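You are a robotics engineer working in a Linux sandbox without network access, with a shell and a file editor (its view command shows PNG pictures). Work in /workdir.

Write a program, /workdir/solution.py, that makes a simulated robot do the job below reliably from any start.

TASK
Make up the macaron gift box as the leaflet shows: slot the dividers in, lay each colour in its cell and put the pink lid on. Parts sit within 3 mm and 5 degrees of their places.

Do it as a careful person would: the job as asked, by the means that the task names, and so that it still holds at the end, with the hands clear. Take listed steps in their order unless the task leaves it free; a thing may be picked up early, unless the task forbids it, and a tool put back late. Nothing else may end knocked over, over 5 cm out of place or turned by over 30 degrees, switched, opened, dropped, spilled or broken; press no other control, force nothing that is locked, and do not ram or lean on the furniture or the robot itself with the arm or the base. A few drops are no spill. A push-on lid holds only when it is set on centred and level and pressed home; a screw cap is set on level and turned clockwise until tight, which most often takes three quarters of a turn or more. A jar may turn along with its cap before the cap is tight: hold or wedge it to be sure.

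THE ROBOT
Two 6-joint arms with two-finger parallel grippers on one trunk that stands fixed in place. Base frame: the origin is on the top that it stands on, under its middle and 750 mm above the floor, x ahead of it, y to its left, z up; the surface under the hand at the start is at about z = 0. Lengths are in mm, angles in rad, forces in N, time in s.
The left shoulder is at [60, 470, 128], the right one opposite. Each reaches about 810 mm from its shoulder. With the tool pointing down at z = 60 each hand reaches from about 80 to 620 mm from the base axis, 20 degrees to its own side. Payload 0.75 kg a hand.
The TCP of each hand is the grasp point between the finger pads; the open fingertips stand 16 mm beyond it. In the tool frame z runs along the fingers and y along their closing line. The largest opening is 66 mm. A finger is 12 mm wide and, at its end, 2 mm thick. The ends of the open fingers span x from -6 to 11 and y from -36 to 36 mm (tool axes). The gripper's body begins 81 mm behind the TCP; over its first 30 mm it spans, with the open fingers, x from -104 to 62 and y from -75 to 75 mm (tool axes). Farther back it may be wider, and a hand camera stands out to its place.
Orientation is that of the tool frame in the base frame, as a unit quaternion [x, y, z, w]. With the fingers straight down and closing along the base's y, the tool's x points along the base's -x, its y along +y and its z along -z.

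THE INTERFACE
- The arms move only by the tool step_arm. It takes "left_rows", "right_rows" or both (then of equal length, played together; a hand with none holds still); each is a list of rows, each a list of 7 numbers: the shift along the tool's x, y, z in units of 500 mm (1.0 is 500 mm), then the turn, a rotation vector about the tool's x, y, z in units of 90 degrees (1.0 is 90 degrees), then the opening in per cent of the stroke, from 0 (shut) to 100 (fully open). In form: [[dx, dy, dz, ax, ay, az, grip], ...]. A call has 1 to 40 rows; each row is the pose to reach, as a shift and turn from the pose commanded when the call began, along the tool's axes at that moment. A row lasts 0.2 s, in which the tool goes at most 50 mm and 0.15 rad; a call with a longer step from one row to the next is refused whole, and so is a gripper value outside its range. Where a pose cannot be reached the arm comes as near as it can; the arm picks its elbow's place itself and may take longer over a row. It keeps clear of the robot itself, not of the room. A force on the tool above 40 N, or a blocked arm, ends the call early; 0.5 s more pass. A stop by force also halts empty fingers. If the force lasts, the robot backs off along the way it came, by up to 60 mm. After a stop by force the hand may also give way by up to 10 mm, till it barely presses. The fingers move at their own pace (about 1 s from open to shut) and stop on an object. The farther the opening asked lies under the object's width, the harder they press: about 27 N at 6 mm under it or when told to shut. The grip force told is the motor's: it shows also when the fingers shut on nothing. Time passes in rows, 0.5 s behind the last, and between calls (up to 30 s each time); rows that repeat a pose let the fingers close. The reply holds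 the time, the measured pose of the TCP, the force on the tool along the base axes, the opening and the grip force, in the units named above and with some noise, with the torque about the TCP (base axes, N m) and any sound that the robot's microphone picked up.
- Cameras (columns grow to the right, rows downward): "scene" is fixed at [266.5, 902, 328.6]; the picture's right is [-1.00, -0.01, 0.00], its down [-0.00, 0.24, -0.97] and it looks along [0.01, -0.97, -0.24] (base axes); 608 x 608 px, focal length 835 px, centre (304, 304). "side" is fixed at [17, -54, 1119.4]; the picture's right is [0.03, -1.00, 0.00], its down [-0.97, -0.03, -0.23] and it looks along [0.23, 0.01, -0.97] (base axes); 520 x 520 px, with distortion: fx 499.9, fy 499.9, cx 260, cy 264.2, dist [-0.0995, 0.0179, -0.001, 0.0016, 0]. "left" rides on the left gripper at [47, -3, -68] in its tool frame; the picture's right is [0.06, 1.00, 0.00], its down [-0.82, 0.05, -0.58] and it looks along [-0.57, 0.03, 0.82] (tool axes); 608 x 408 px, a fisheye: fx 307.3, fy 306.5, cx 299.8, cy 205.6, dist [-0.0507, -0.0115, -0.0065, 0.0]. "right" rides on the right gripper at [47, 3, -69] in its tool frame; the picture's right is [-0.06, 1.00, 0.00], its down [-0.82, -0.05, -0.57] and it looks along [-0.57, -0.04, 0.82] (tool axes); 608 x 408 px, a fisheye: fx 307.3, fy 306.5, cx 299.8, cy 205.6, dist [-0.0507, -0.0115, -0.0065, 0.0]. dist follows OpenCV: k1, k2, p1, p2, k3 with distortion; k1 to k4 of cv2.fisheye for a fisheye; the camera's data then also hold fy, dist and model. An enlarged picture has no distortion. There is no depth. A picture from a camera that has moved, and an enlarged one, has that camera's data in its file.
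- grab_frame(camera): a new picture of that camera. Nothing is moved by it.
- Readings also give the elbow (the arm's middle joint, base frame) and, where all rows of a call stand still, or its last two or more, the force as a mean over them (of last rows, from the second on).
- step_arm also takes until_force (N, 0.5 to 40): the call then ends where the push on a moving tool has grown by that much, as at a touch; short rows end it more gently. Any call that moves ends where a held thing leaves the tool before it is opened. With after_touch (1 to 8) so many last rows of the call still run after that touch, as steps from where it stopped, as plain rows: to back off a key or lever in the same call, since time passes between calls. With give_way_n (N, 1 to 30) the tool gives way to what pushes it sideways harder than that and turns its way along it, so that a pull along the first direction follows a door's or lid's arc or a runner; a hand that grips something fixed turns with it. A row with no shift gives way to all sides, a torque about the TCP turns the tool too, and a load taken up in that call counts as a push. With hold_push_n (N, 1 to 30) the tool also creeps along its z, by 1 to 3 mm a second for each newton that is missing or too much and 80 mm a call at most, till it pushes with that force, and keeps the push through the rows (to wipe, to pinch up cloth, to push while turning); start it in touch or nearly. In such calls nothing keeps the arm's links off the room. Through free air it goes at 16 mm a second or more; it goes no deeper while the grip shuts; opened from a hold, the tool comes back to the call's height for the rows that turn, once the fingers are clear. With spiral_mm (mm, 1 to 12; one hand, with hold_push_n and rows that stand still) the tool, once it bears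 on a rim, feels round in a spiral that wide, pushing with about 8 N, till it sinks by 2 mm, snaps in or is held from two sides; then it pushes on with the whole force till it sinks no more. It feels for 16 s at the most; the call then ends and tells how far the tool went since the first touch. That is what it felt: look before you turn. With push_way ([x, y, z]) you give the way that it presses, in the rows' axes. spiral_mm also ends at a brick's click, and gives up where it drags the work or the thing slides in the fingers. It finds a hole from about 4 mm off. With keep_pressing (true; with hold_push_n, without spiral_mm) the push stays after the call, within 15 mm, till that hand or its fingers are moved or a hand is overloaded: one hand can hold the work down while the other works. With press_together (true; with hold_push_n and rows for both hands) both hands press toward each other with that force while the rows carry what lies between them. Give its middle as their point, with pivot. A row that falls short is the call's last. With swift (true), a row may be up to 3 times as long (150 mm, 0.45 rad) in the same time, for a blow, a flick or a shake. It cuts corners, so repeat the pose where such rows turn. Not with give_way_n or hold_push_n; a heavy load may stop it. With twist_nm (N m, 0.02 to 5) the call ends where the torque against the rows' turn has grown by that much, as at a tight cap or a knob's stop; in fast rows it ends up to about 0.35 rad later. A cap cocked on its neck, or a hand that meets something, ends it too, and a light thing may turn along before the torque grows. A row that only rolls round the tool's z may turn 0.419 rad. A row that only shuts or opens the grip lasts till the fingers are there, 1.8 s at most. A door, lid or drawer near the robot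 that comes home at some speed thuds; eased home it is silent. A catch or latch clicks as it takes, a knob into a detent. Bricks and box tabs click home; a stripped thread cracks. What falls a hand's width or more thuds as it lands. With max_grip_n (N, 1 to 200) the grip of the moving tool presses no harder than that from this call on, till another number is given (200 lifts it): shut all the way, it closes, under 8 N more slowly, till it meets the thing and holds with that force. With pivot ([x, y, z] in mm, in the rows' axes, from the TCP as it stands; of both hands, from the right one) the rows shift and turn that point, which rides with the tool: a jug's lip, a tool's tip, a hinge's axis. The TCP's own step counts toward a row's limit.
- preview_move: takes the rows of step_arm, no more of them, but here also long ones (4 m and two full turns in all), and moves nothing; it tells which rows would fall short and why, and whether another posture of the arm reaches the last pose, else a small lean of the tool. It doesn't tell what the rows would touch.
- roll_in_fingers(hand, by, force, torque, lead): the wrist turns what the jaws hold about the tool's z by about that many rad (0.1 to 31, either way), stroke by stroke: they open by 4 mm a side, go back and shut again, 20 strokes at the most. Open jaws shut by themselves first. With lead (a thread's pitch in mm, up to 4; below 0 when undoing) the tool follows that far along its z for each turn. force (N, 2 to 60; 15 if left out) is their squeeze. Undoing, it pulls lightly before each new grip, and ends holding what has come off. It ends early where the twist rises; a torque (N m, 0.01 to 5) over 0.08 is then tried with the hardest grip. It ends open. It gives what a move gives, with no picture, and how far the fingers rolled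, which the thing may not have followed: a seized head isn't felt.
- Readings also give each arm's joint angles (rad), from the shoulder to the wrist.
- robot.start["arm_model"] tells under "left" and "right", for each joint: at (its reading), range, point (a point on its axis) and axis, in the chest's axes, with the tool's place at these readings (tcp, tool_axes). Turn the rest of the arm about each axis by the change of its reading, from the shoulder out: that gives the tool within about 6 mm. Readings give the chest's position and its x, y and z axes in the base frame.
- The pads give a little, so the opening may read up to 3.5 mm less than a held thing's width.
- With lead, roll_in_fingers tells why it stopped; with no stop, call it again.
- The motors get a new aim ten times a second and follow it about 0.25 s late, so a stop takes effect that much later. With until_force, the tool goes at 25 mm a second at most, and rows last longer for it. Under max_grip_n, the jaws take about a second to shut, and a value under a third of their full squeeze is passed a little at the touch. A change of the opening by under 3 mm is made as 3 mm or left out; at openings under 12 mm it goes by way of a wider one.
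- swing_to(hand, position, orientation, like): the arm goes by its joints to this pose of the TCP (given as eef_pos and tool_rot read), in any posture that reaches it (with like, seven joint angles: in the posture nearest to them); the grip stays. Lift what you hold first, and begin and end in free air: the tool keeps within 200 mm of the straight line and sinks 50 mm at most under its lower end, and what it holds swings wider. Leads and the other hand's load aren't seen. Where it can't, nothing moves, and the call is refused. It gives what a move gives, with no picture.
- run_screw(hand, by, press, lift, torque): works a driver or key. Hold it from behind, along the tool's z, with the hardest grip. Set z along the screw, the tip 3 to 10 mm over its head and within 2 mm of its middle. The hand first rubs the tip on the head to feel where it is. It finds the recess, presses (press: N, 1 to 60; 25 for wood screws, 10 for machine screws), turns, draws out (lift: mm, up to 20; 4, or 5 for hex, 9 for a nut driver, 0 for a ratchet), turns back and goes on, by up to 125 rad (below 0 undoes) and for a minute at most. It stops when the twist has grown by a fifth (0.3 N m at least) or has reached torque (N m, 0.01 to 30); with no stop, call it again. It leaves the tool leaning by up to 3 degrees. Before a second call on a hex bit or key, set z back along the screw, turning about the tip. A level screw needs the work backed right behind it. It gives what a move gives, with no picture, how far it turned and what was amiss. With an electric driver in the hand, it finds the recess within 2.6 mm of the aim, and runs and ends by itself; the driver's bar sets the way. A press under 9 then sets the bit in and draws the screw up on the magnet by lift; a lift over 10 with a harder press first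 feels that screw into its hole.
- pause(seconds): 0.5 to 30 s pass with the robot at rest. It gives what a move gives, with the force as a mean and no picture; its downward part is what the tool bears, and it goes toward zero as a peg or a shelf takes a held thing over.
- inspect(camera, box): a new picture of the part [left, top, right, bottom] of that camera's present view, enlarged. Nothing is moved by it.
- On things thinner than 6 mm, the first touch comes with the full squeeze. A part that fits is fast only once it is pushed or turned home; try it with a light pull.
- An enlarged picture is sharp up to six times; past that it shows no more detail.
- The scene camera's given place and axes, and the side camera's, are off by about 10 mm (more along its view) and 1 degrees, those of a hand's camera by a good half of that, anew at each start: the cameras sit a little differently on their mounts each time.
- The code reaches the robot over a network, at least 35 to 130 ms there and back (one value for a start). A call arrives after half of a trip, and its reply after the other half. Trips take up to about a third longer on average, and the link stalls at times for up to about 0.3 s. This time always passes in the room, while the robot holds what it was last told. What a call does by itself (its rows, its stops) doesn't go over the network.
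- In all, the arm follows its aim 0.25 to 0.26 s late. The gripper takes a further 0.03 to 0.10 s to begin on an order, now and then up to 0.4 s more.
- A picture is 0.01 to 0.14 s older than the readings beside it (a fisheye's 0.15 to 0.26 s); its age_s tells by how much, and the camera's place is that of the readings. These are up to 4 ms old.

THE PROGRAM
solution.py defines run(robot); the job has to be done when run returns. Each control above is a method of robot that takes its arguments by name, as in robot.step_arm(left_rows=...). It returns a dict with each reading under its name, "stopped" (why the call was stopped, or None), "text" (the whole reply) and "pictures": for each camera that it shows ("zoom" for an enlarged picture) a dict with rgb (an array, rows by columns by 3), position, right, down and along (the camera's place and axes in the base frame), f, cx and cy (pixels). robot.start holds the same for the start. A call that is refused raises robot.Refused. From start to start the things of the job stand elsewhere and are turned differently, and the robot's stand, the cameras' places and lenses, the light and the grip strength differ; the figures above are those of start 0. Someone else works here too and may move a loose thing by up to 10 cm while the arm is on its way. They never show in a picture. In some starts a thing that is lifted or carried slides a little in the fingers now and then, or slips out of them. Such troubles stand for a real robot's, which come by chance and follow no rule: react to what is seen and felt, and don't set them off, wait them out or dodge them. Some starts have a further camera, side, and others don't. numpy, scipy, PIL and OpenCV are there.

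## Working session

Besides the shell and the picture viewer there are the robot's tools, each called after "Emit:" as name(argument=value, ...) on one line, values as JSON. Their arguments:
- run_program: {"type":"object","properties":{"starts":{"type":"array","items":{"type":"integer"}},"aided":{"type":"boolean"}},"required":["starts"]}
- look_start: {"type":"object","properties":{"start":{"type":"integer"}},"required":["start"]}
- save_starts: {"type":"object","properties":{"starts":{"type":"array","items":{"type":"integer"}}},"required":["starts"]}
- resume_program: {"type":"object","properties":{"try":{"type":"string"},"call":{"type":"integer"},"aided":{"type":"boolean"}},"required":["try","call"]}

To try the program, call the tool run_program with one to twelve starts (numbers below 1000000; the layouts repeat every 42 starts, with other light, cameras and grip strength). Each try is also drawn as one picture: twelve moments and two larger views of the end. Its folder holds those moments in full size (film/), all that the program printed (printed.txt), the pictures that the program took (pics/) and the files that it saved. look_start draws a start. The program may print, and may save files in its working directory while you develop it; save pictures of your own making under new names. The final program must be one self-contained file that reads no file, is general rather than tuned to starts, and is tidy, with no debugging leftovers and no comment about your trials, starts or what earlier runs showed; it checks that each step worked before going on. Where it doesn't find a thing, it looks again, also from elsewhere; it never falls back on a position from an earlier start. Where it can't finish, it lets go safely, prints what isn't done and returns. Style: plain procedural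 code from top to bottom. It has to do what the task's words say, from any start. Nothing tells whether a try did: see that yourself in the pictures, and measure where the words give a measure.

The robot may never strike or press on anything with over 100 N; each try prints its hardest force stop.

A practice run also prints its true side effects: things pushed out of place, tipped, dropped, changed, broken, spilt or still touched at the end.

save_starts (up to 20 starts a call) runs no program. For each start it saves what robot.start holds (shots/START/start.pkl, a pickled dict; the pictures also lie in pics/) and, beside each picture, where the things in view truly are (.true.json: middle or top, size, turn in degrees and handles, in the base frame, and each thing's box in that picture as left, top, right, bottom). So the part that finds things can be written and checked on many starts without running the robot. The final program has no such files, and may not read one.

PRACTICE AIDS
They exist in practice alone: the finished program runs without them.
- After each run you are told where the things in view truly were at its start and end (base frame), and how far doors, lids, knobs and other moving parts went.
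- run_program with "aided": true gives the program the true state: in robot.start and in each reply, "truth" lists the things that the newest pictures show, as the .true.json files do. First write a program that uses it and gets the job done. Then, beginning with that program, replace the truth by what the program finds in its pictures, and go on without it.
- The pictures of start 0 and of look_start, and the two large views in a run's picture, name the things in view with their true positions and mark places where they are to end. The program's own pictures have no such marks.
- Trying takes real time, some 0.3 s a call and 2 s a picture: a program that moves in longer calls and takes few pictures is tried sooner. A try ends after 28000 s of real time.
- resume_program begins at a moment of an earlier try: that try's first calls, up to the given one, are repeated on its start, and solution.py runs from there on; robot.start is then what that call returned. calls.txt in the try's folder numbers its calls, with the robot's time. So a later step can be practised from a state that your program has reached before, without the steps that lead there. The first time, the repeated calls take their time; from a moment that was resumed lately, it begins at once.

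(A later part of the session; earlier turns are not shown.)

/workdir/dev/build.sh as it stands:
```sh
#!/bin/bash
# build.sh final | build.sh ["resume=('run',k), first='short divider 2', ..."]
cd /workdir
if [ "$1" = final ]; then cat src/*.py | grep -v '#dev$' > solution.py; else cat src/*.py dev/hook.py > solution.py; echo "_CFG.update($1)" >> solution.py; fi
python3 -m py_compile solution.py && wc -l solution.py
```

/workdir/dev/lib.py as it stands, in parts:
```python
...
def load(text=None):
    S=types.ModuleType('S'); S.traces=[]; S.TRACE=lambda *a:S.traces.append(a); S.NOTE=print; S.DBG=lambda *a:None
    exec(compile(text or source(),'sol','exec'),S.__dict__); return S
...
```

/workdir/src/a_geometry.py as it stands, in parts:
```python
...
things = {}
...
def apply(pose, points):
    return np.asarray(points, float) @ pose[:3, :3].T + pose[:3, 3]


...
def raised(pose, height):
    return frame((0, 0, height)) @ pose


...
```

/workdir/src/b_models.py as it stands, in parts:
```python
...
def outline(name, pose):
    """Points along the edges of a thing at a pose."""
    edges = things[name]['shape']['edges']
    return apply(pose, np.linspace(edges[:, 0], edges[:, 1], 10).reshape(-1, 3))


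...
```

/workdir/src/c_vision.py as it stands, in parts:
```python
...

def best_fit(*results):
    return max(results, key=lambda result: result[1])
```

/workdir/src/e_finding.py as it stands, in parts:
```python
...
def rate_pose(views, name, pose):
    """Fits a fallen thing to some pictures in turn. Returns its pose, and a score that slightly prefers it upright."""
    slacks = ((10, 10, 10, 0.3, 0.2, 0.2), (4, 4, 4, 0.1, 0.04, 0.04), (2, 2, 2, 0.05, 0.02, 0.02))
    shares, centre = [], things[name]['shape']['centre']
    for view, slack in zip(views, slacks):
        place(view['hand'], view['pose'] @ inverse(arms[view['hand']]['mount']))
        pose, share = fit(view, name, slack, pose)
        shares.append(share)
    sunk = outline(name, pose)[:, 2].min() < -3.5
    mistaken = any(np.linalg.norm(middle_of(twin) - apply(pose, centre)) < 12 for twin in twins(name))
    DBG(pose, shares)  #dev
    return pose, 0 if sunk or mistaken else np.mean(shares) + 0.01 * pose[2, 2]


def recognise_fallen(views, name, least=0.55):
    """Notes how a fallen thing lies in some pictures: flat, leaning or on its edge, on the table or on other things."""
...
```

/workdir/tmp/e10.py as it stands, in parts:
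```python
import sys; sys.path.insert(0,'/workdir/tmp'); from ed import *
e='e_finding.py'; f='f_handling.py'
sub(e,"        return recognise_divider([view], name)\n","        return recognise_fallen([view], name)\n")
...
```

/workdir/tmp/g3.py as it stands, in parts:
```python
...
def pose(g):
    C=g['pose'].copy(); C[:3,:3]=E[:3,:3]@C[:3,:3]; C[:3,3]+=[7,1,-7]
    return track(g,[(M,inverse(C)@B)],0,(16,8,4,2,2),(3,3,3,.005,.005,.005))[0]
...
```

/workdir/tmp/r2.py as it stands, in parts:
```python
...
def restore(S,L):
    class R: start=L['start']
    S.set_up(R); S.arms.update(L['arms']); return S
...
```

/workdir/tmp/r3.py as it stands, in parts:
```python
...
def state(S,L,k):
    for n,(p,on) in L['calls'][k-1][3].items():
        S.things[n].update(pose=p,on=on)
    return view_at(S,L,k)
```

```bash
cd /workdir; sed -n 331,650p src/f_handling.py
```

```text
        take(robot, hand, name, grip, sight, opening, 200, (0.35, 4))
    else:
        target = approach(robot, hand, name, grip, sight, opening)
        settle(robot, hand, drawn_back(target, 9), pace=8)
        move(robot, hand, target, 3, touching=True)
        move(robot, hand, things[hand]['pose'], touching=True)
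        grasp(robot, hand, name, grip, 8, (19, 26))
    move(robot, hand, drawn_back(things[hand]['pose'], 20), 5, touching=True)
    rise(robot, hand, 75, 10)
    if upside_down:
        tip_over(robot, name)


def hand_over(robot, name):
    """Tilts a divider that is held by its edges toward the other hand, which takes it by its faces."""
    giver, thing = things[name]['on'], things[name]
    taker = other_hand(giver)

    def sight(hand=taker, slack=(2, 3, 0.3, 0.02, 0.002, 0.02), least=0.4):
        return refine(take_view(robot, hand), name, slack, least)

    require(sight(giver, (3, 3, 3, 0.08, 0.08, 0.03), 0.3), f'the {name} is not to be seen in the fingers')
    within = inverse(thing['pose']) @ things[giver]['pose']
    if within[0, 3] < 0:
        place(name, thing['pose'] @ HALF_TURNS[1])
    lean = np.sign(within[0, 3] * within[1, 3]) * np.pi / 4
    poses = [upright((300, y, 95), heading + turn) @ frame(turn=(lean, 0, 0))
             for y in (-130, -60, 0) for heading in (0.2, 0, -0.2) for turn in (0, np.pi)]
    poses = [pose for pose in poses if pose[1, 2] * shoulder(taker)[1] > 0 and reachable(giver, [tool_for(name, pose)])]
    options = [[drawn_back(pose @ DIVIDER_GRIP, 55), pose @ DIVIDER_GRIP] for pose in poses]
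    pose = poses[easiest(taker, options, [pose[1, 3] / 40 for pose in poses])]
    park(robot, taker)
    require(travel(robot, giver, tool_for(name, pose), 85, 20), f'the {giver} hand does not reach the other')
    travel(robot, taker, thing['pose'] @ frame((0, 60 * np.sign(lean), 0)) @ drawn_back(DIVIDER_GRIP, 100))
    require(sight(taker, (8, 8, 8, 0.06, 0.06, 0.06), 0.55), f'the {name} is not to be seen')
    take(robot, taker, name, DIVIDER_GRIP, sight, 14, 200, (0.35, 4))
    arms[giver]['load'] = None
    thing['taken_at'] = raised(in_box(SEATS[name]), RIM - FLOOR) @ DIVIDER_GRIP
    set_fingers(robot, giver, 36)
    lift_off(robot, giver)
    park(robot, giver)


def line_up_divider(robot, name, seat):
    """Holds a divider just over its slot, and measures it there from above and from the side."""
    hand, ready = things[name]['on'], pitched(name, seat, 2.3, 7, 13)
    for _ in range(3):
        move(robot, hand, tool_for(name, in_box(ready)), 15)
        square_up(hand, name, DIVIDER_GRIP)
        require(refine(take_view(robot, hand), 'box', (3, 3, 1, 0.005, 0.005, 0.02)), 'the box has moved')
        require(watch(robot, name, (5, 0.3, 5, 0.005, 0.08, 0.003)), f'the {name} is not to be seen in the fingers')
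        if np.abs(twist(inverse(ready) @ against_box(name)) * (1, 1, 1, 50, 100, 100)).max() < 3:
            return True
    return False


def feed_divider(robot, name, seat):
    """Dips a divider's near end between its ribs and keeps it against the wall while the far end follows.

    The box slides along a little. It is drawn away from its middle, so that it doesn't turn.
    """
    loose, inside = (4, 0.7, 5, 0.01, 0.08, 0.01), RIM - FLOOR - 2.5
    carry(robot, name, in_box(pitched(name, seat, 2.3, -6, 13)))
    if end_heights(name)[0] > inside:
        return False
    outward = apply(seat, (-half_length(name), 0, -FLOOR)) / half_length(name)
    for _ in range(2):
        for draw, slope in ((1.5, 12), (5, 1)):
            carry(robot, name, in_box(frame(draw * outward) @ pitched(name, seat, -0.5, -6, slope)), 1.5)
        view = take_view(robot, things[name]['on'])
        if not (refine(view, 'box', (4, 4, 1, 0.005, 0.005, 0.02)) and watch(robot, name, loose)):
            return False
        NOTE('fed', end_heights(name))  #dev
        if end_heights(name).max() < inside:
            break
    else:
        return False
    for depth in (1.5, 4):
        carry(robot, name, raised(in_box(seat), -depth))
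        watch(robot, name, loose, 0.25)
        if end_heights(name).max() < 2.3:
            return True
    return False


def slot_in(robot, anew, name):
    for _ in range(2):
        if things[name]['on'] is None:
            pick_up_divider(robot, name)
    require(things[name]['on'], f'the {name} is upside down')
    if things[name]['on'] in HANDS and things[name]['width'] > 10:
        hand_over(robot, name)
    hand = 'left' if things[name]['on'] == 'left' else 'right'
    if anew:
        find(robot, hand, 'box')
    bring_box_within_reach(robot, HANDS)
    if anew and things[name]['on'] == 'rack':
        find(robot, 'right', 'rack', UNSURE)
    seats = [SEATS[name] @ turn for turn in HALF_TURNS]
    ways = [[pitched(name, seat, 48.5 - half_length(name), 45, 13), pitched(name, seat, 2.3, 20, 13)] for seat in seats]
    choice = easiest(hand, [[in_box(pose) @ DIVIDER_GRIP for pose in way] for way in ways])
    seat, (over, near) = seats[choice], ways[choice]
    post_watcher(robot, hand, in_box(near) @ DIVIDER_GRIP)
    if things[name]['on'] == 'rack':
        fetch_divider(robot, name, in_box(over) @ DIVIDER_GRIP)
    bring_over_box(robot, name, over)
    for _ in range(4):
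        if line_up_divider(robot, name, seat) and feed_divider(robot, name, seat):
            break
        NOTE('again', end_heights(name))  #dev
        rise(robot, hand, 55, 8)
    else:
        raise RuntimeError(f'the {name} did not go in')
    let_go(robot, name, 14)
    require(watch(robot, name, (2, 0.5, 4, 0.01, 0.04, 0.005), 0.25), f'the {name} is not to be seen in its slot')
    NOTE('left at', end_heights(name))  #dev
    require(end_heights(name).max() < 2.5, f'the {name} stands too high')
    place(name, in_box(seat))
    things[name]['on'] = 'box'
    look(robot, hand, 'box')


# ---------------------------------------------------------------- the macarons

MACARONS = {f'{COLOUR_NAMES[colour]} macaron {1 + (cell[1] < 0)}': cell for cell, colour in PLAN.items()}
MACARON_GRIP = pointing((0, 0, MACARON_HEIGHT - 11.5), 0)
DIAGONALS = np.pi / 4 * np.array((1, 5, 3, 7))


def off_centre(name, cell):
    """How far a macaron is from the middle of a cell's floor."""
    return against_box(name)[:3, 3] - (cell + (FLOOR,))


def cell_round(name):
    """The cell in which a macaron lies, if any."""
    return next((cell for cell in PLAN if np.linalg.norm(off_centre(name, cell)) < 12), None)


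def finger_room(name, tool):
    """How near the fingers come to the box and the other macarons when they stand open round one."""
    tips = apply(tool, [(3, -31, 16), (3, 31, 16)])
    others = [thing['pose'][:2, 3] for other, thing in things.items() if 'macaron' in other and other != name]
    outside = np.abs(apply(inverse(things['box']['pose']), tips)[:, :2]) - (102, 52)
    return min(np.linalg.norm(tips[:, None, :2] - others, axis=2).min() - 20, outside.max(1).min())


def measure_macaron(robot, name, slack):
    """Measures a macaron and the box in one picture. Returns whether both are about where expected."""
    view = take_view(robot, 'left')
    return refine(view, 'box', (4, 4, 2, 0.005, 0.005, 0.02)) and refine(view, name, slack + LEVEL, 0.3)


def nudge_macaron(robot, name, cell):
    """Shuts the fingers loosely on a macaron along a diagonal of its cell, which slides it to the middle."""
    headings = DIAGONALS[2:] if np.prod(off_centre(name, cell)[:2]) > 0 else DIAGONALS[:2]
    grips = [pointing(cell + (RIM - 1.5,), heading) for heading in headings]
    grip = grips[easiest('left', [[raised(in_box(grip), 20)] for grip in grips])]
    arms['left']['opening'] = 47
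    travel(robot, 'left', raised(in_box(grip), 15))
    for _ in range(2):
        require(measure_macaron(robot, name, (3, 3, 0.3)), f'the {name} is no longer where it was')
        settle(robot, 'left', in_box(grip), (0.7, 1.2), 5)
    set_fingers(robot, 'left', 40.5, 3)
    set_fingers(robot, 'left', 46)
    lift_off(robot, 'left')
    place(name, in_box(frame(cell + (FLOOR,))))


def centre_macaron(robot, name, cell):
    """Sees to it that a macaron lies flat in the middle of a cell."""
    for _ in range(4):
        require(measure_macaron(robot, name, (3, 3, 0.3)), f'the {name} is not to be seen in its cell')
        NOTE('lies', cell, off_centre(name, cell))  #dev
        if np.linalg.norm(off_centre(name, cell)) < 1.9:
            return
        nudge_macaron(robot, name, cell)
    raise RuntimeError(f'the {name} is not in the middle of its cell')


def fetch_macaron(robot, name, work):
    """Takes a macaron with the fingers clear of its neighbours, or in two corners if it fell into a cell."""
    cell, headings, opening = cell_round(name), np.arange(24) * np.pi / 12, 56
    if cell:
        centre_macaron(robot, name, cell)
        headings, opening = heading_of(things['box']['pose']) + DIAGONALS, 46
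    poses = [upright(things[name]['pose'][:3, 3], heading) for heading in headings]
    options = [[raised(pose @ MACARON_GRIP, 55), work] for pose in poses]
    costs = [2 * np.clip(14 - finger_room(name, option[0]), 0, 20) for option in options]
    place(name, poses[easiest('left', options, costs)])
    take(robot, 'left', name, MACARON_GRIP, lambda: look(robot, 'left', name), opening, 3, (36, 43))
    rise(robot, 'left', 62, 10)


def lay_macaron_flat(robot, name):
    """Takes a macaron that leans or stands on its edge where the fingers have room, and tips it over."""
    study(robot, 'left', name)
    pose, points = things[name]['pose'], outline(name, things[name]['pose'])
    turns = np.arange(16) * np.pi / 8
    tools = [pointing(middle_of(name) - (0, 0, 1), np.arctan2(pose[1, 2], pose[0, 2]) + turn) for turn in turns]
    openings = [np.ptp(points @ tool[:3, 1]) + 6 for tool in tools]
    costs = [10 * max(0, 2 - finger_space(name, tool, opening)) + 8 * abs(np.sin(2 * turn))
             for tool, opening, turn in zip(tools, openings, turns)]
    choice = easiest('left', [[raised(tool, 55), tool] for tool in tools], costs)
    NOTE('plan', turns[choice], openings[choice], costs[choice])  #dev
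    take(robot, 'left', name, inverse(pose) @ tools[choice],
         lambda: refine(take_view(robot, 'left'), name, (3, 3, 2, 0.03, 0.03, 0.01), 0.3), openings[choice], 3, (20, 46))
    rise(robot, 'left', 75, 10)
    tip_over(robot, name)
    find(robot, 'left', name)


def lower_macaron(robot, name, seat):
    """Lowers a macaron into its cell, with the fingers in two of the corners."""
    cell = MACARONS[name]
    bring_over_box(robot, name, raised(seat, 75))
    move(robot, 'left', tool_for(name, raised(in_box(seat), 33)), 15)
    require(measure_macaron(robot, name, (5, 0.5, 5)), f'the {name} is not to be seen over its cell')
    carry(robot, name, raised(in_box(seat), 12))
    for _ in range(3):
        settle(robot, 'left', tool_for(name, raised(in_box(seat), 1.5)), (0.8, 1.2), 5)
        require(measure_macaron(robot, name, (2, 0.5, 2)), f'the {name} is not to be seen in its cell')
        NOTE('release', off_centre(name, cell))  #dev
        if np.linalg.norm(off_centre(name, cell)[:2]) < 1.2 and off_centre(name, cell)[2] < 3.5:
            break
    require(off_centre(name, cell)[2] < 6, f'the {name} did not go into its cell')
    let_go(robot, name, 44)
    place(name, in_box(seat))


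def lay_macaron(robot, anew, name):
    """Lays a macaron in its cell or, if it lies there already, makes sure that it does so well."""
    cell = MACARONS[name]
    park(robot, 'right')
    if anew:
        find(robot, 'left', 'box')
    if (anew or is_unseen(name)) and things[name]['on'] != 'left':
        things[name]['on'] = None
        find(robot, 'left', name)
        if abs(things[name]['pose'][2, 2]) < 0.97:
            lay_macaron_flat(robot, name)
    bring_box_within_reach(robot, ['left'])
    seats = [upright(cell + (FLOOR,), heading) for heading in DIAGONALS]
    works = [[raised(in_box(seat) @ MACARON_GRIP, 66)] for seat in seats]
    choice = easiest('left', works)
    if things[name]['on'] == 'left':
        lower_macaron(robot, name, seats[choice])
    elif cell_round(name) != cell:
        fetch_macaron(robot, name, works[choice][0])
        lower_macaron(robot, name, seats[choice])
    else:
        travel(robot, 'left', works[choice][0])
    things[name]['on'] = 'box'
    centre_macaron(robot, name, cell)


# ---------------------------------------------------------------- the lid

LID_GRIP = pointing((0, 0, LID_HEIGHT + 3.5), np.pi / 2)
LID_SLACK = (5, 5, 5, 0.04, 0.04, 0.04)


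def lid_offsets(seat):
    """How far the lid's lower corners are from their places: the most sideways, and the most in height."""
    corners = np.array([(x, y, 0) for x in (-105, 105) for y in (-55, 55)])
    misses = apply(inverse(seat) @ against_box('lid'), corners) - corners
    return np.abs(misses[:, :2]).max(), misses[:, 2].max()


def lid_sits(robot, seat):
    """Whether the left camera sees the lid all the way down on the box."""
    seen = watch(robot, 'lid', LID_SLACK)
    NOTE('lid', np.array(lid_offsets(seat)))  #dev
    return seen and lid_offsets(seat)[0] < 6 and lid_offsets(seat)[1] < 3


def fetch_lid(robot, work, slack):
    options = [[raised(things['lid']['pose'] @ turn @ LID_GRIP, 55), work] for turn in HALF_TURNS]
    place('lid', things['lid']['pose'] @ HALF_TURNS[easiest('right', options)])
    take(robot, 'right', 'lid', LID_GRIP, lambda: look(robot, 'right', 'lid', slack), 40, 200, (8, 25))
    rise(robot, 'right', 85, 10)


def put_lid_on(robot, anew):
    if anew and things['lid']['on'] != 'right':
        find(robot, 'right', 'lid', UNSURE)
    covered = things['lid']['on'] != 'right' and np.linalg.norm(against_box('lid')[:2, 3]) < 105
    if anew and not covered:
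        find(robot, 'left', 'box')
    seats = [frame((0, 0, PLINTH)) @ turn for turn in HALF_TURNS]
    works = [[raised(in_box(seat) @ LID_GRIP, 45)] for seat in seats]
    choice = easiest('right', works)
    seat, work = seats[choice], works[choice][0]
    post_watcher(robot, 'right', work)
    if covered and lid_sits(robot, nearest_turn(seat, against_box('lid'), 2)):
        return
    if things['lid']['on'] != 'right':
        fetch_lid(robot, work, ASKEW if anew else RESTING)
    require(travel(robot, 'right', tool_for('lid', raised(in_box(seat), 42)), 80, 25), 'the box is out of reach')
    for _ in range(4):
        require(watch(robot, 'lid', LID_SLACK), 'the lid and the box are not both to be seen')
        NOTE('lid', np.array(lid_offsets(seat)))  #dev
        if lid_offsets(seat)[0] < 1.6 and lid_offsets(seat)[1] < 34:
            break
        settle(robot, 'right', tool_for('lid', raised(in_box(seat), 29)), pace=10)
    for height in (12, -2, -10, 0):
        carry(robot, 'lid', raised(in_box(seat), height))
        watch(robot, 'lid', LID_SLACK)
        NOTE('lid', np.array(lid_offsets(seat)))  #dev
        require(lid_offsets(seat)[1] < max(height, 0) + 6, 'the lid caught on the rim')
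    let_go(robot, 'lid', 34)
    require(lid_sits(robot, seat), 'the lid does not sit on the box')
```

```bash
cd /workdir; grep -v -E "carry|refine|watch box|calibrated|spot" runs/028_start49/notes.txt | sed -n 1,90p; grep -h fallen runs/028_start*/notes.txt
```

```text
[25] wall -640
[49] box move right [ 214.49 -127.14   -0.23] [170.  20.   0.] -60.0 542.1373762992156
[58] take box 2.2 [ 0.63  0.71 -0.16]
[80] take long divider 0.9 [ 0.68 -0.39 -0.39]
[84] PRACTICE DROP long divider
[85] cut short right the held thing left the tool 
[85] TROUBLE the long divider slipped out of the fingers 
[94] fallen 1 long divider 1.01 [192.28 -21.01  29.51] [-0.15 -0.    0.99] 119.0
[100] fallen 3 long divider 1.0 [191.88 -21.2   28.87] [-0.14  0.    0.99] 119.0
[100] plan 2 0.95
[112] take long divider 0.9 [0.09 0.33 0.7 ]
[131] fed [14.09 15.9 ]
[138] left at [ 0.13 -0.93]
[152] take short divider 1 0.9 [-0.09  1.91  1.2 ]
[154] PRACTICE DROP short divider 1
[155] cut short right the held thing left the tool 
[155] TROUBLE the short divider 1 slipped out of the fingers 
[162] fallen 1 short divider 1 0.87 [ 270.25 -295.1    14.68] [-0.29 -0.96  0.01] 117.0
[168] fallen 3 short divider 1 0.9 [ 270.5  -295.48   15.93] [-0.26 -0.96  0.04] 117.0
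[168] plan 12 1.15
[178] take short divider 1 22.5 [ 0.49 -0.21 -1.02]
[198] take short divider 1 0.9 [-0.28 -0.86  1.34]
[217] fed [13.71 14.75]
[224] left at [ 0.4  -0.05]
[238] take short divider 2 0.9 [ 0.01 -1.58  0.24]
[242] PRACTICE DROP short divider 2
[243] cut short right the held thing left the tool 
[243] TROUBLE the short divider 2 slipped out of the fingers 
[251] fallen 1 short divider 2 0.97 [200.69 -25.43  19.47] [-0.16  0.03 -0.99] 28.0
[257] fallen 3 short divider 2 0.93 [202.59 -25.82  23.98] [-0.19 -0.01  0.98] 30.0
[257] plan 2 0.95
[265] take short divider 2 0.9 [ 1.24 -0.42 -0.09]
[286] fed [16.48 17.73]
[293] left at [0.03 0.66]
[309] take short divider 3 0.9 [-0.86  1.28  0.87]
[311] PRACTICE DROP short divider 3
[312] cut short right the held thing left the tool 
[312] TROUBLE the short divider 3 slipped out of the fingers 
[321] fallen 1 short divider 3 0.77 [ 189.31 -117.86   12.3 ] [-0.01 -0.48  0.88] 170.0
[327] fallen 3 short divider 3 0.66 [ 187.59 -118.67   15.46] [ 0.03 -0.54  0.84] 171.0
[327] plan 2 0.95
[327] TROUBLE the short divider 3 lies where it cannot be taken 
[330] fallen 1 short divider 3 1.01 [ 186.49 -116.52    8.93] [0.02 0.03 1.  ] 171.0
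[336] fallen 3 short divider 3 0.67 [ 187.62 -119.14   19.67] [ 0.01 -0.53  0.85] 170.0
[336] plan 2 0.95
[336] TROUBLE the short divider 3 lies where it cannot be taken 
[339] fallen 1 short divider 3 1.01 [ 187.05 -115.53    9.1 ] [0.   0.02 1.  ] 171.0
[345] fallen 3 short divider 3 0.96 [ 185.65 -118.05   13.56] [0.07 0.02 1.  ] 171.0
[345] plan 2 0.95
[354] take short divider 3 0.9 [0.28 0.02 1.04]
[375] fed [14.5  15.95]
[382] left at [0.23 0.02]
[389] cpu 150
[92] fallen 1 long divider 0.9 [ 260.29 -177.81    6.4 ] [-0.05  1.   -0.08] 109.0
[98] fallen 3 long divider 0.93 [ 259.13 -178.76    6.59] [-0.06  1.   -0.06] 109.0
[185] fallen 1 short divider 1 0.94 [211.9    7.26  14.91] [-0.01  0.04  1.  ] -90.0
[191] fallen 3 short divider 1 0.95 [213.67  10.35  10.89] [ 0.01 -0.04  1.  ] 90.0
[261] fallen 1 short divider 2 0.95 [166.3   15.93  20.63] [-0.2  -0.02  0.98] -91.0
[267] fallen 3 short divider 2 0.95 [165.69  15.59  21.93] [-0.19 -0.01  0.98] -91.0
[331] fallen 1 short divider 3 0.89 [264.21  17.9   17.69] [ 0.14  0.02 -0.99] -89.0
[337] fallen 3 short divider 3 0.85 [262.23  16.57  20.12] [ 0.07 -0.02  1.  ] -88.0
[90] fallen 1 long divider 0.91 [ 275.67 -115.95   14.31] [ 0.04 -0.02  1.  ] 125.0
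[96] fallen 3 long divider 0.96 [ 275.36 -115.35   15.01] [ 0.04 -0.04  1.  ] 125.0
[153] fallen 1 short divider 1 0.99 [ 250.3  -176.12   16.49] [-0.07  0.71 -0.7 ] 92.0
[159] fallen 3 short divider 1 1.0 [ 245.4  -172.43   24.7 ] [-0.31 -0.03  0.95] 87.0
[223] fallen 1 short divider 2 0.96 [259.39 -59.19  27.28] [ 0.4  -0.   -0.91] 80.0
[229] fallen 3 short divider 2 0.97 [257.28 -56.48  28.34] [ 0.41 -0.    0.91] 80.0
[290] fallen 1 short divider 3 1.01 [ 182.25 -121.19   20.79] [-0.05 -0.01  1.  ] 86.0
[296] fallen 3 short divider 3 0.99 [ 184.01 -120.38   14.44] [-0.1  -0.01  1.  ] 84.0
[94] fallen 1 long divider 1.01 [192.28 -21.01  29.51] [-0.15 -0.    0.99] 119.0
[100] fallen 3 long divider 1.0 [191.88 -21.2   28.87] [-0.14  0.    0.99] 119.0
[162] fallen 1 short divider 1 0.87 [ 270.25 -295.1    14.68] [-0.29 -0.96  0.01] 117.0
[168] fallen 3 short divider 1 0.9 [ 270.5  -295.48   15.93] [-0.26 -0.96  0.04] 117.0
[251] fallen 1 short divider 2 0.97 [200.69 -25.43  19.47] [-0.16  0.03 -0.99] 28.0
[257] fallen 3 short divider 2 0.93 [202.59 -25.82  23.98] [-0.19 -0.01  0.98] 30.0
[321] fallen 1 short divider 3 0.77 [ 189.31 -117.86   12.3 ] [-0.01 -0.48  0.88] 170.0
[327] fallen 3 short divider 3 0.66 [ 187.59 -118.67   15.46] [ 0.03 -0.54  0.84] 171.0
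[330] fallen 1 short divider 3 1.01 [ 186.49 -116.52    8.93] [0.02 0.03 1.  ] 171.0
[336] fallen 3 short divider 3 0.67 [ 187.62 -119.14   19.67] [ 0.01 -0.53  0.85] 170.0
[339] fallen 1 short divider 3 1.01 [ 187.05 -115.53    9.1 ] [0.   0.02 1.  ] 171.0
[345] fallen 3 short divider 3 0.96 [ 185.65 -118.05   13.56] [0.07 0.02 1.  ] 171.0
[91] fallen 1 long divider 0.97 [ 249.82 -143.11   13.62] [ 0.01 -0.11  0.99] 137.0
[97] fallen 3 long divider 0.99 [ 248.97 -144.56   11.5 ] [-0.   -0.01  1.  ] 137.0
[151] fallen 1 short divider 1 1.0 [215.76 -25.63  34.38] [-0.17  0.01  0.99] 90.0
[157] fallen 3 short divider 1 0.99 [216.74 -24.92  33.54] [-0.2  -0.    0.98] 89.0
[216] fallen 1 short divider 2 1.01 [ 192.48 -261.71   28.96] [0.   0.01 1.  ] 105.0
[222] fallen 3 short divider 2 0.99 [ 192.5  -261.94   26.34] [-0.01 -0.02  1.  ] 104.0
[284] fallen 1 short divider 3 0.79 [ 175.02 -174.94   28.72] [ 0.02 -0.15  0.99] 168.0
[290] fallen 3 short divider 3 1.0 [ 179.92 -172.67    9.25] [-0.01 -0.09  1.  ] 167.0
```

```bash
cd /workdir; cat tmp/q2.py; python3 - <<'E'
import pickle
L=pickle.load(open('runs/028_start49/log.pkl','rb'))
for i in range(318,348):
    n,k,r,_=L['calls'][i]
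    if n!='step_arm': print(i,n,k)
E
```

```text
import sys; sys.path.insert(0,'/workdir/dev'); from show import *
ims=[]
for a in sys.argv[3:]:
    run,ks=a.split(':'); L=log(run)
    for k in map(int,ks.split(',')):
        F=[f for f in L['fits'] if f[0]==k]; p=pic(L,k)
        f=F[-1] if F else None
        im=draw(p,*f[1:]) if f else p['rgb'][...,::-1].copy(); cv2.putText(im,run[-7:]+' '+str(k),(4,36),0,.6,(0,255,255),2); ims.append(im)
sheet(ims,int(sys.argv[1]),size=int(sys.argv[2]))
320 grab_frame {'camera': 'right'}
322 grab_frame {'camera': 'right'}
324 grab_frame {'camera': 'right'}
326 grab_frame {'camera': 'right'}
329 grab_frame {'camera': 'right'}
331 grab_frame {'camera': 'right'}
333 grab_frame {'camera': 'right'}
335 grab_frame {'camera': 'right'}
338 grab_frame {'camera': 'right'}
340 grab_frame {'camera': 'right'}
342 grab_frame {'camera': 'right'}
344 grab_frame {'camera': 'right'}
347 grab_frame {'camera': 'right'}
```

```bash
cd /workdir; python3 - <<'E'
import sys; sys.path.insert(0,'/workdir/dev'); from show import *
L=log('028_start49')
ims=[]
for k in (320,322,324,326,342,344):
    p=L['calls'][k][2]['pictures']['right']
    ims.append(p['rgb'][...,::-1].copy())
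a=np.vstack([np.hstack(ims[:2]),np.hstack(ims[2:4]),np.hstack(ims[4:])])
cv2.imwrite('tmp/a.png',a)
E
```

```text
(no output)
```

View /workdir/tmp/a.png

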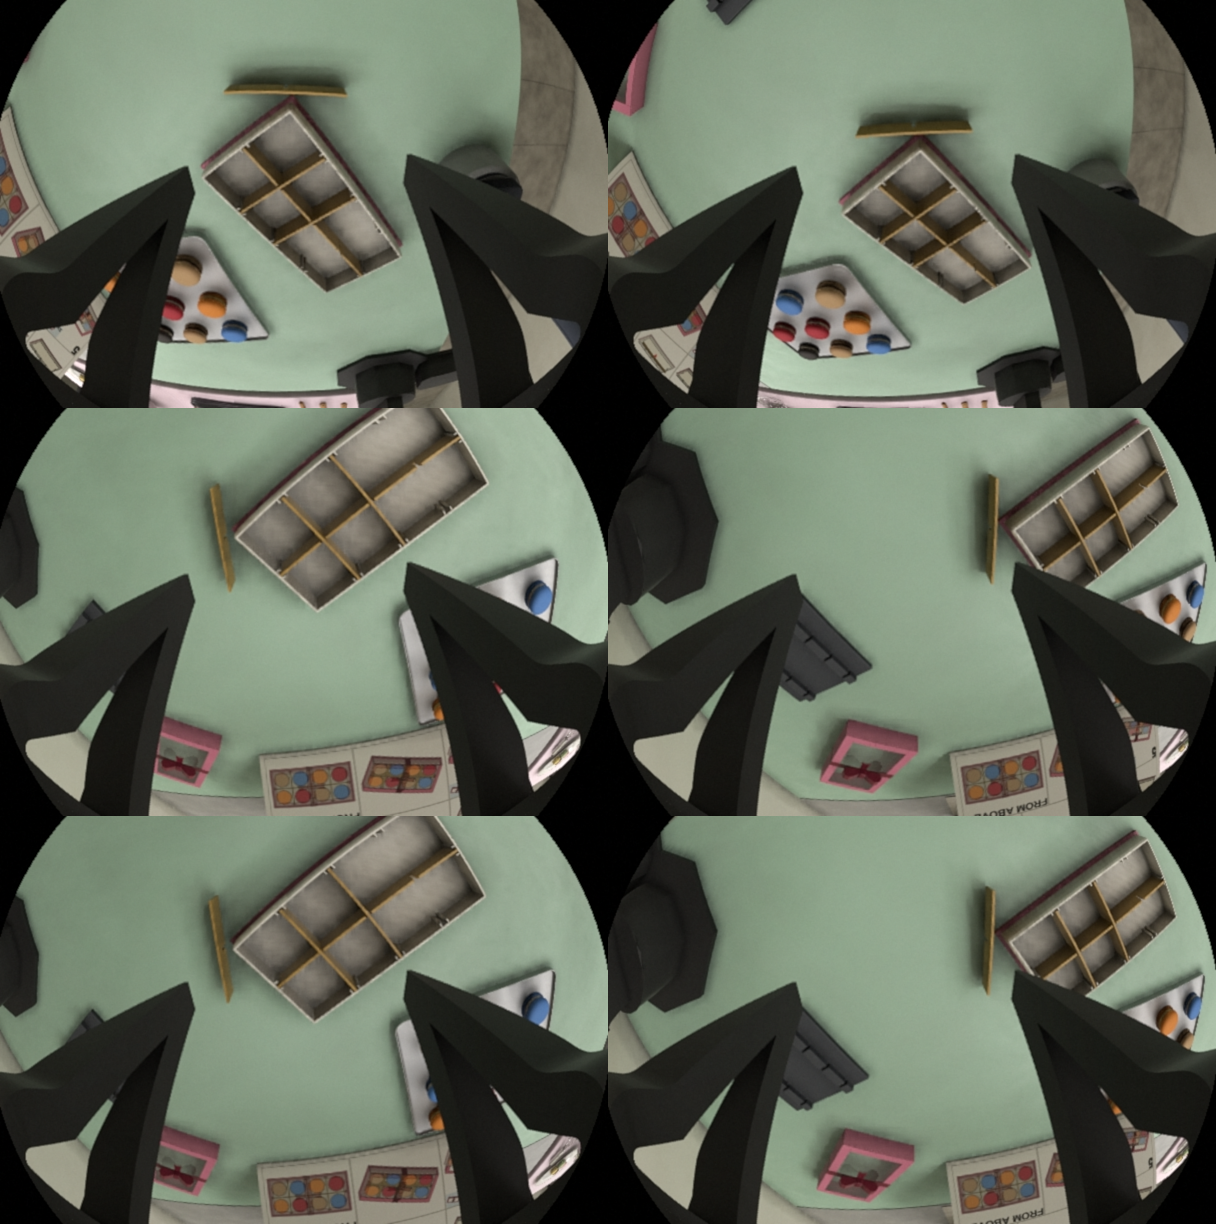

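```bash
cd /workdir; cat tmp/t3.py; cat dev/show.py | head -60; cat tmp/ed.py
```

```text
import sys; sys.path.insert(0,'/workdir/tmp'); from r3 import *
for run,n,ks in (('026_start43','blue macaron 1',(219,)),('026_start43','blue macaron 1',(235,)),('026_start43','blue macaron 1',(219,235,217))):
    L=log(run); S=restore(load(),L); vs=[state(S,L,k) for k in ks]; R=[]
    S.DBG=lambda p,s:R.append((np.mean(s),np.array(s),S.apply(p,S.things[n]['shape']['centre']),p[:3,2]))
    t=time.time(); print(run,ks); S.recognise_fallen(vs,n)
    seen=[]
    for r in sorted(R,key=lambda r:-r[0]):
        if not any(abs(r[3]@q[3])>.97 and np.linalg.norm(r[2]-q[2])<4 for q in seen): seen.append(r)
    for r in seen[:3]: print('    ',*r[1:])
    print('   t',round(time.time()-t))
#!/usr/bin/env python3
# show.py run [from to] [cols size]: contact sheet of the fits of a run
import sys; sys.path.insert(0,'/workdir/dev'); from lib import *
def log(run): return pickle.load(open(sorted(glob.glob(f'/workdir/runs/*{run}/log.pkl'))[-1],'rb'))
def pic(L,i):
    for j in range(i,0,-1):
        r=L['calls'][j-1][2]
        if r.get('pictures'): return list(r['pictures'].values())[0]
def sheet_fits(L,a,b,cols=4,size=480,only=None):
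    ims=[]; F={}
    for f in L['fits']:
        if a<=f[0]<=b and (not only or only in f[1]): F[(f[0],f[1],len(F))]=f
    done={k[0] for k in F}
    for i in range(max(a,1),min(b,len(L['calls']))+1):
        r=L['calls'][i-1][2]
        if r.get('pictures') and i not in done and not only: F[(i,'',0)]=None
    for k in sorted(F,key=lambda k:(k[0],k[2])):
        f=F[k]; p=pic(L,k[0])
        im=draw(p,*f[1:]) if f else p['rgb'][...,::-1].copy(); cv2.putText(im,str(k[0]),(4,36),0,.6,(0,255,255),2); ims.append(im)
    print(len(ims),'panels'); sheet(ims[:cols*6],cols,size=size)
if __name__=='__main__':
    A=sys.argv; sheet_fits(log(A[1]),int(A[2]),int(A[3]),*(int(v) for v in A[4:6]),*A[6:7])
def sub(f,a,b):
    f='/workdir/src/'+f; s=open(f).read(); assert s.count(a)==1,(f,a[:60],s.count(a)); open(f,'w').write(s.replace(a,b))
def between(f,a,b,new):
    f='/workdir/src/'+f; s=open(f).read(); i=s.index(a); j=s.index(b,i) if b else len(s); open(f,'w').write(s[:i]+new+s[j:])
```

```bash
cd /workdir; cat tmp/r3.py; cat > tmp/t10.py <<'E'
import sys; sys.path.insert(0,'/workdir/tmp'); from r3 import *
for run,n,ks in (('028_start49','short divider 3',(323,325,327)),('028_start49','short divider 3',(332,334,336)),('028_start49','short divider 3',(341,343,345))):
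    L=log(run); S=restore(load(),L); vs=[state(S,L,k) for k in ks]; R=[]
    S.DBG=lambda p,s:R.append((np.mean(s),np.array(s),S.apply(p,S.things[n]['shape']['centre']),p[2,:3]))
    t=time.time(); print(run,ks); S.recognise_fallen(vs,n)
    for r in R: print('    ',*r[1:])
    print('   t',round(time.time()-t))
E
dev/build.sh ""; python3 tmp/t10.py
```

```text
import sys; sys.path.insert(0,'/workdir/tmp'); from r2 import *
def state(S,L,k):
    for n,(p,on) in L['calls'][k-1][3].items():
        S.things[n].update(pose=p,on=on)
    return view_at(S,L,k)
1904 solution.py
028_start49 (323, 325, 327)
fallen 3 short divider 3 0.66 [ 187.59 -118.67   15.46] [ 0.03 -0.54  0.84] 171.0
     [0.83 0.42 0.37] [ 186.12 -119.99   13.68] [ 0.02 -0.68  0.73]
     [0 0 0] [153.16  53.39  11.3 ] [ 0.   -0.01  1.  ]
     [0.97 0.98 0.91] [ 187.54 -116.68    7.46] [0.01 0.03 1.  ]
     [0.97 0.98 0.89] [ 187.56 -116.67    7.45] [0.   0.03 1.  ]
     [0.87 0.53 0.71] [ 185.77 -115.84    6.8 ] [ 0.05 -0.56  0.83]
     [0.9  0.47 0.69] [ 186.75 -114.87    2.14] [ 0.01  0.56 -0.83]
     [0.8  0.42 0.73] [ 187.59 -118.67   15.46] [ 0.03 -0.54  0.84]
     [0.86 0.44 0.41] [ 188.42 -120.31   13.4 ] [ 0.02  0.69 -0.73]
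     [0.85 0.93 0.86] [ 187.24 -116.53    7.19] [ 0.   -0.03 -1.  ]
     [0.93 0.97 0.9 ] [ 186.89 -116.86    8.56] [0.02 0.03 1.  ]
     [0.8  0.   0.67] [ 184.49 -122.98   32.33] [ 0.08 -0.01  1.  ]
     [0.79 0.38 0.68] [ 184.34 -120.91   25.86] [ 0.02 -0.52  0.85]
     [0.87 0.41 0.69] [ 183.67 -119.39   20.49] [-0.01  0.53 -0.85]
     [0.73 0.   0.4 ] [ 184.44 -123.99   33.81] [ 0.04 -0.57  0.82]
     [0.87 0.41 0.69] [ 184.36 -119.78   21.47] [-0.    0.53 -0.85]
     [0.88 0.98 0.85] [ 187.25 -116.67    7.74] [ 0.01 -0.03 -1.  ]
     [0 0 0] [340.21  74.94   8.  ] [ 0. -0.  1.]
     [0 0 0] [340.21  74.94   8.  ] [0.   0.72 0.7 ]
     [0 0 0] [340.21  74.94   8.  ] [ 0.   -0.72  0.7 ]
     [0 0 0] [340.21  74.94   8.  ] [0. 1. 0.]
     [0 0 0] [340.21  74.94   8.  ] [ 0. -1.  0.]
     [0 0 0] [340.21  74.94   8.  ] [ 0.    0.68 -0.74]
     [0 0 0] [340.21  74.94   8.  ] [ 0.   -0.68 -0.74]
     [0 0 0] [326.17  51.82  28.  ] [ 0. -0.  1.]
     [0 0 0] [326.17  51.82  28.  ] [0.   0.72 0.7 ]
     [0 0 0] [326.17  51.82  28.  ] [ 0.   -0.72  0.7 ]
     [0 0 0] [326.17  51.82  28.  ] [0. 1. 0.]
     [0 0 0] [326.17  51.82  28.  ] [ 0. -1.  0.]
     [0 0 0] [326.17  51.82  28.  ] [ 0.    0.68 -0.74]
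     [0 0 0] [326.17  51.82  28.  ] [ 0.   -0.68 -0.74]
     [0.88 0.4  0.68] [ 186.81 -120.19   21.27] [-0.01  0.53 -0.85]
   t 7
028_start49 (332, 334, 336)
fallen 3 short divider 3 0.67 [ 187.62 -119.14   19.67] [ 0.01 -0.53  0.85] 170.0
     [0.94 0.98 0.95] [ 187.27 -116.35    8.48] [0.02 0.03 1.  ]
     [0 0 0] [153.16  53.39  11.3 ] [ 0.   -0.01  1.  ]
     [0.94 1.   0.93] [ 187.48 -116.28    8.1 ] [0.01 0.03 1.  ]
     [0.95 0.98 0.93] [ 187.27 -116.38    8.56] [0.02 0.03 1.  ]
     [0.83 0.34 0.78] [ 187.66 -118.63   17.76] [-0.   -0.53  0.85]
     [0.89 0.44 0.8 ] [ 188.79 -113.74   -0.73] [-0.02  0.56 -0.83]
     [0.83 0.38 0.78] [ 187.62 -119.14   19.67] [ 0.01 -0.53  0.85]
     [0.85 0.47 0.77] [ 187.07 -114.94    4.8 ] [-0.    0.55 -0.84]
     [0.91 0.98 0.95] [ 187.5  -116.32    8.38] [ 0.01 -0.03 -1.  ]
     [0.98 0.98 0.92] [ 187.21 -116.41    8.74] [0.02 0.03 1.  ]
     [0.8  0.   0.71] [ 184.44 -123.1    34.67] [-0.01 -0.01  1.  ]
     [0.8  0.38 0.79] [ 185.7  -119.75   23.05] [ 0.01 -0.52  0.85]
     [0.86 0.38 0.73] [ 185.4  -119.04   20.6 ] [ 0.    0.53 -0.85]
     [0.82 0.33 0.79] [ 185.54 -120.46   25.82] [ 0.   -0.52  0.86]
     [0.86 0.39 0.77] [ 186.31 -119.7    22.49] [-0.01  0.52 -0.85]
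     [0.89 0.96 0.95] [ 187.31 -116.32    8.44] [ 0.01 -0.03 -1.  ]
     [0 0 0] [340.21  74.94   8.  ] [-0. -0.  1.]
     [0 0 0] [340.21  74.94   8.  ] [-0.    0.72  0.7 ]
     [0 0 0] [340.21  74.94   8.  ] [-0.   -0.72  0.7 ]
     [0 0 0] [340.21  74.94   8.  ] [-0.  1.  0.]
     [0 0 0] [340.21  74.94   8.  ] [-0. -1.  0.]
     [0 0 0] [340.21  74.94   8.  ] [-0.    0.68 -0.74]
     [0 0 0] [340.21  74.94   8.  ] [-0.   -0.68 -0.74]
     [0 0 0] [326.18  51.81  28.  ] [-0. -0.  1.]
     [0 0 0] [326.18  51.81  28.  ] [-0.    0.72  0.7 ]
     [0 0 0] [326.18  51.81  28.  ] [-0.   -0.72  0.7 ]
     [0 0 0] [326.18  51.81  28.  ] [-0.  1.  0.]
     [0 0 0] [326.18  51.81  28.  ] [-0. -1.  0.]
     [0 0 0] [326.18  51.81  28.  ] [-0.    0.68 -0.74]
     [0 0 0] [326.18  51.81  28.  ] [-0.   -0.68 -0.74]
     [0.85 0.38 0.76] [ 184.6  -118.84   20.37] [ 0.01  0.53 -0.85]
   t 6
028_start49 (341, 343, 345)
fallen 3 short divider 3 0.96 [ 185.65 -118.05   13.56] [0.07 0.02 1.  ] 171.0
     [0.97 1.   0.93] [ 187.58 -116.91    7.84] [0.01 0.03 1.  ]
     [0 0 0] [153.16  53.39  11.3 ] [ 0.   -0.01  1.  ]
     [0.97 1.   0.93] [ 187.62 -116.87    7.83] [0.01 0.03 1.  ]
     [0.97 1.   0.93] [ 187.56 -116.9     7.96] [0.01 0.03 1.  ]
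     [0.83 0.36 0.78] [ 186.64 -118.83   16.55] [ 0.03 -0.52  0.85]
     [0.88 0.47 0.64] [ 186.31 -114.     -1.53] [ 0.05  0.59 -0.8 ]
     [0.82 0.38 0.72] [ 186.52 -119.36   18.4 ] [ 0.05 -0.53  0.85]
     [0.86 0.38 0.75] [ 186.52 -118.75   15.94] [-0.    0.53 -0.85]
     [0.95 0.98 0.9 ] [ 187.27 -116.98    8.38] [ 0.02 -0.03 -1.  ]
     [0.92 0.98 0.93] [ 185.65 -118.05   13.56] [0.07 0.02 1.  ]
     [0.86 0.98 0.91] [ 183.93 -118.67   16.93] [0.11 0.01 0.99]
     [0.8  0.35 0.41] [ 184.49 -120.72   25.44] [ 0.09 -0.58  0.81]
     [0.82 0.39 0.74] [ 184.67 -119.64   20.73] [ 0.01  0.52 -0.85]
     [0.81 0.36 0.33] [ 183.45 -121.06   26.92] [ 0.11 -0.6   0.79]
     [0.83 0.36 0.7 ] [ 184.31 -119.88   21.63] [-0.    0.52 -0.85]
     [0.91 0.96 0.88] [ 187.3  -116.87    7.86] [ 0.01 -0.03 -1.  ]
     [0 0 0] [340.2   74.91   8.  ] [ 0. -0.  1.]
     [0 0 0] [340.2   74.91   8.  ] [0.   0.72 0.7 ]
     [0 0 0] [340.2   74.91   8.  ] [ 0.   -0.72  0.7 ]
     [0 0 0] [340.2   74.91   8.  ] [0. 1. 0.]
     [0 0 0] [340.2   74.91   8.  ] [ 0. -1.  0.]
     [0 0 0] [340.2   74.91   8.  ] [ 0.    0.68 -0.74]
     [0 0 0] [340.2   74.91   8.  ] [ 0.   -0.68 -0.74]
     [0 0 0] [326.21  51.88  28.  ] [ 0. -0.  1.]
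     [0 0 0] [326.21  51.88  28.  ] [0.   0.72 0.7 ]
     [0 0 0] [326.21  51.88  28.  ] [ 0.   -0.72  0.7 ]
     [0 0 0] [326.21  51.88  28.  ] [0. 1. 0.]
     [0 0 0] [326.21  51.88  28.  ] [ 0. -1.  0.]
     [0 0 0] [326.21  51.88  28.  ] [ 0.    0.68 -0.74]
     [0 0 0] [326.21  51.88  28.  ] [ 0.   -0.68 -0.74]
     [0.93 0.98 0.92] [ 187.28 -116.97    8.42] [ 0.01 -0.03 -1.  ]
   t 6
```

```bash
cd /workdir; cp -r src old/src_028; python3 - <<'E'
import sys; sys.path.insert(0,'tmp'); from ed import *
sub('e_finding.py',"""    sunk = outline(name, pose)[:, 2].min() < -3.5
""","""    sunk = max(0, -outline(name, pose)[:, 2].min())
""")
sub('e_finding.py',"""    return pose, 0 if sunk or mistaken else np.mean(shares) + 0.01 * pose[2, 2]
""","""    return raised(pose, sunk), 0 if mistaken else np.mean(shares) + 0.01 * pose[2, 2] - 0.03 * max(0, sunk - 3)
""")
sub('c_vision.py',"""share



def best_fit""","""share


def best_fit""")
E
dev/build.sh ""; python3 tmp/t10.py | grep -E "fallen"; python3 tmp/t3.py | grep -E "fallen"
```

```text
1903 solution.py
fallen 3 short divider 3 0.92 [ 187.56 -116.67   11.67] [0.   0.03 1.  ] 170.0
fallen 3 short divider 3 0.95 [ 187.21 -116.41   12.41] [0.02 0.03 1.  ] 171.0
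fallen 3 short divider 3 0.96 [ 185.65 -118.05   14.84] [0.07 0.02 1.  ] 171.0
fallen 1 blue macaron 1 0.96 [208.07  68.93  21.41] [0.   0.92 0.39] -4.0
fallen 1 blue macaron 1 0.94 [207.8   69.15  21.03] [-0.02 -0.99 -0.15] 0.0
fallen 3 blue macaron 1 0.91 [208.5   68.68  20.4 ] [-0.    1.    0.03] 3.0
```

```bash
cd /workdir; grep -v -E "carry|refine|watch box|calibrated|spot" runs/024_start2/notes.txt | head -30; dev/build.sh "resume=('024_start2',120), first='long divider', last='long divider', tries=5"
```

```text
[25] wall -640
[49] box move right [339.78 -15.1   -0.57] [210.  10.   0.] 0.0 534.649417843132
[58] take box 1.9 [-0.54 -0.7  -0.11]
[76] TROUBLE the long divider is no longer where it was 
[91] TROUBLE the long divider is no longer where it was 
[112] take long divider 0.8 [0.34 0.06 1.05]
[114] PRACTICE DROP long divider
[115] cut short right the held thing left the tool 
[115] TROUBLE the long divider slipped out of the fingers 
[122] recognise long divider 0.97 [ 317.14 -184.84   15.36] [-0.06 -0.41  0.91] 119.0
[126] recognise long divider 0.97 [ 318.5  -185.96    9.71] [-0.    0.41 -0.91] 120.0
[126] plan right 0 None
[126] plan left 0 None
[126] TROUBLE the left hand does not reach its work 
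[127] cpu 73
1903 solution.py
```

Emit:
resume_program(try="024_start2", call=121)

```text
start 2: the program ran to its end; ended at 423 s after 50 calls; force stops 0; side effects: none; picture: runs/029_start2/film.png
truly, at the start (base frame, mm): gift box middle [344.0, -16.0, 13.0], turned 180.0 degrees; long divider middle [315.0, -219.0, 20.0], turned -67.0 degrees; short divider middle [227.0, -256.0, 20.0], turned -67.0 degrees; short divider middle [256.0, -243.0, 20.0], turned -67.0 degrees; short divider middle [286.0, -231.0, 20.0], turned -67.0 degrees; red macaron middle [279.0, 275.0, 17.0], turned -76.0 degrees; orange macaron middle [367.0, 222.0, 17.0], turned -39.0 degrees; blue macaron middle [191.0, 328.0, 17.0], turned -2.0 degrees; beige macaron middle [225.0, 187.0, 17.0], turned 35.0 degrees; blue macaron middle [296.0, 204.0, 17.0], turned -65.0 degrees; beige macaron middle [261.0, 346.0, 17.0], turned -28.0 degrees; red macaron middle [350.0, 293.0, 17.0], turned 9.0 degrees; orange macaron middle [208.0, 258.0, 17.0], turned 46.0 degrees; gift box lid middle [479.0, -381.0, 26.0], turned -108.0 degrees; square tray middle [279.0, 275.0, 6.0], turned -76.0 degrees; black macaron middle [332.0, 363.0, 17.0], turned -76.0 degrees
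truly, at the end (base frame, mm): gift box middle [220.0, 11.0, 13.0], turned 180.0 degrees; long divider middle [221.0, 11.0, 16.0], turned 0.0 degrees; short divider middle [227.0, -256.0, 20.0], turned -67.0 degrees; short divider middle [256.0, -243.0, 20.0], turned -67.0 degrees; short divider middle [286.0, -231.0, 20.0], turned -67.0 degrees; red macaron middle [279.0, 275.0, 17.0], turned -76.0 degrees; orange macaron middle [367.0, 222.0, 17.0], turned -39.0 degrees; blue macaron middle [191.0, 328.0, 17.0], turned -2.0 degrees; beige macaron middle [225.0, 187.0, 17.0], turned 35.0 degrees; blue macaron middle [296.0, 204.0, 17.0], turned -65.0 degrees; beige macaron middle [261.0, 346.0, 17.0], turned -28.0 degrees; red macaron middle [350.0, 293.0, 17.0], turned 9.0 degrees; orange macaron middle [208.0, 258.0, 17.0], turned 46.0 degrees; gift box lid middle [479.0, -381.0, 26.0], turned -108.0 degrees; black macaron middle [332.0, 363.0, 17.0], turned -76.0 degrees; square tray middle [279.0, 275.0, 6.0], turned -76.0 degrees
The gift box is made up.
```

```bash
cd /workdir; grep -v -E "carry|watch box|calibrated|spot" runs/029_start2/notes.txt | head -50; python3 - <<'E'
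import sys; sys.path.insert(0,'/workdir/dev'); from show import *
L=log('029_start2')
ims=[L['calls'][k][2]['pictures'] for k in range(len(L['calls'])) if L['calls'][k][0]=='grab_frame'][:6]
ims=[list(p.values())[0]['rgb'][...,::-1] for p in ims]
a=np.vstack([np.hstack(ims[:2]),np.hstack(ims[2:4]),np.hstack(ims[4:])])
cv2.imwrite('tmp/a.png',a)
E
```

```text
[2] fallen 1 long divider 0.97 [ 318.91 -186.69   12.91] [-0.02  0.41 -0.91] 120.0
[8] fallen 3 long divider 0.97 [ 318.48 -185.28   12.44] [-0.02 -0.4   0.92] 120.0
[8] plan 2 0.95
[11] refine right long divider 0.98 [-1.09  0.61 -0.21 -0.48 -0.08 -0.5 ]
[13] refine right long divider 0.95 [-2.02 -0.52 -0.22 -1.79 -0.04  0.02]
[19] take long divider 0.8 [-0.03  0.9   0.23]
[31] refine right box 0.99 [ 0.57 -0.56 -0.58 -0.01 -0.01 -0.17]
[32] refine left long divider 0.84 [ 0.46  0.19 -1.   -0.04 -0.49 -0.28]
[36] refine right box 0.99 [ 6.11  0.53  0.17 -0.03  0.03  0.04]
[37] refine left long divider 0.81 [-0.21  0.01 -0.06 -0.03  0.01  0.08]
[37] fed [14.67 15.92]
[39] refine left long divider 0.78 [ 2.59  0.52  0.28  0.27 -0.8  -0.89]
[44] refine left long divider 0.78 [-0.2   0.2  -0.1   0.2   0.16 -0.12]
[44] left at [-1.28  1.17]
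[50] cpu 17
```

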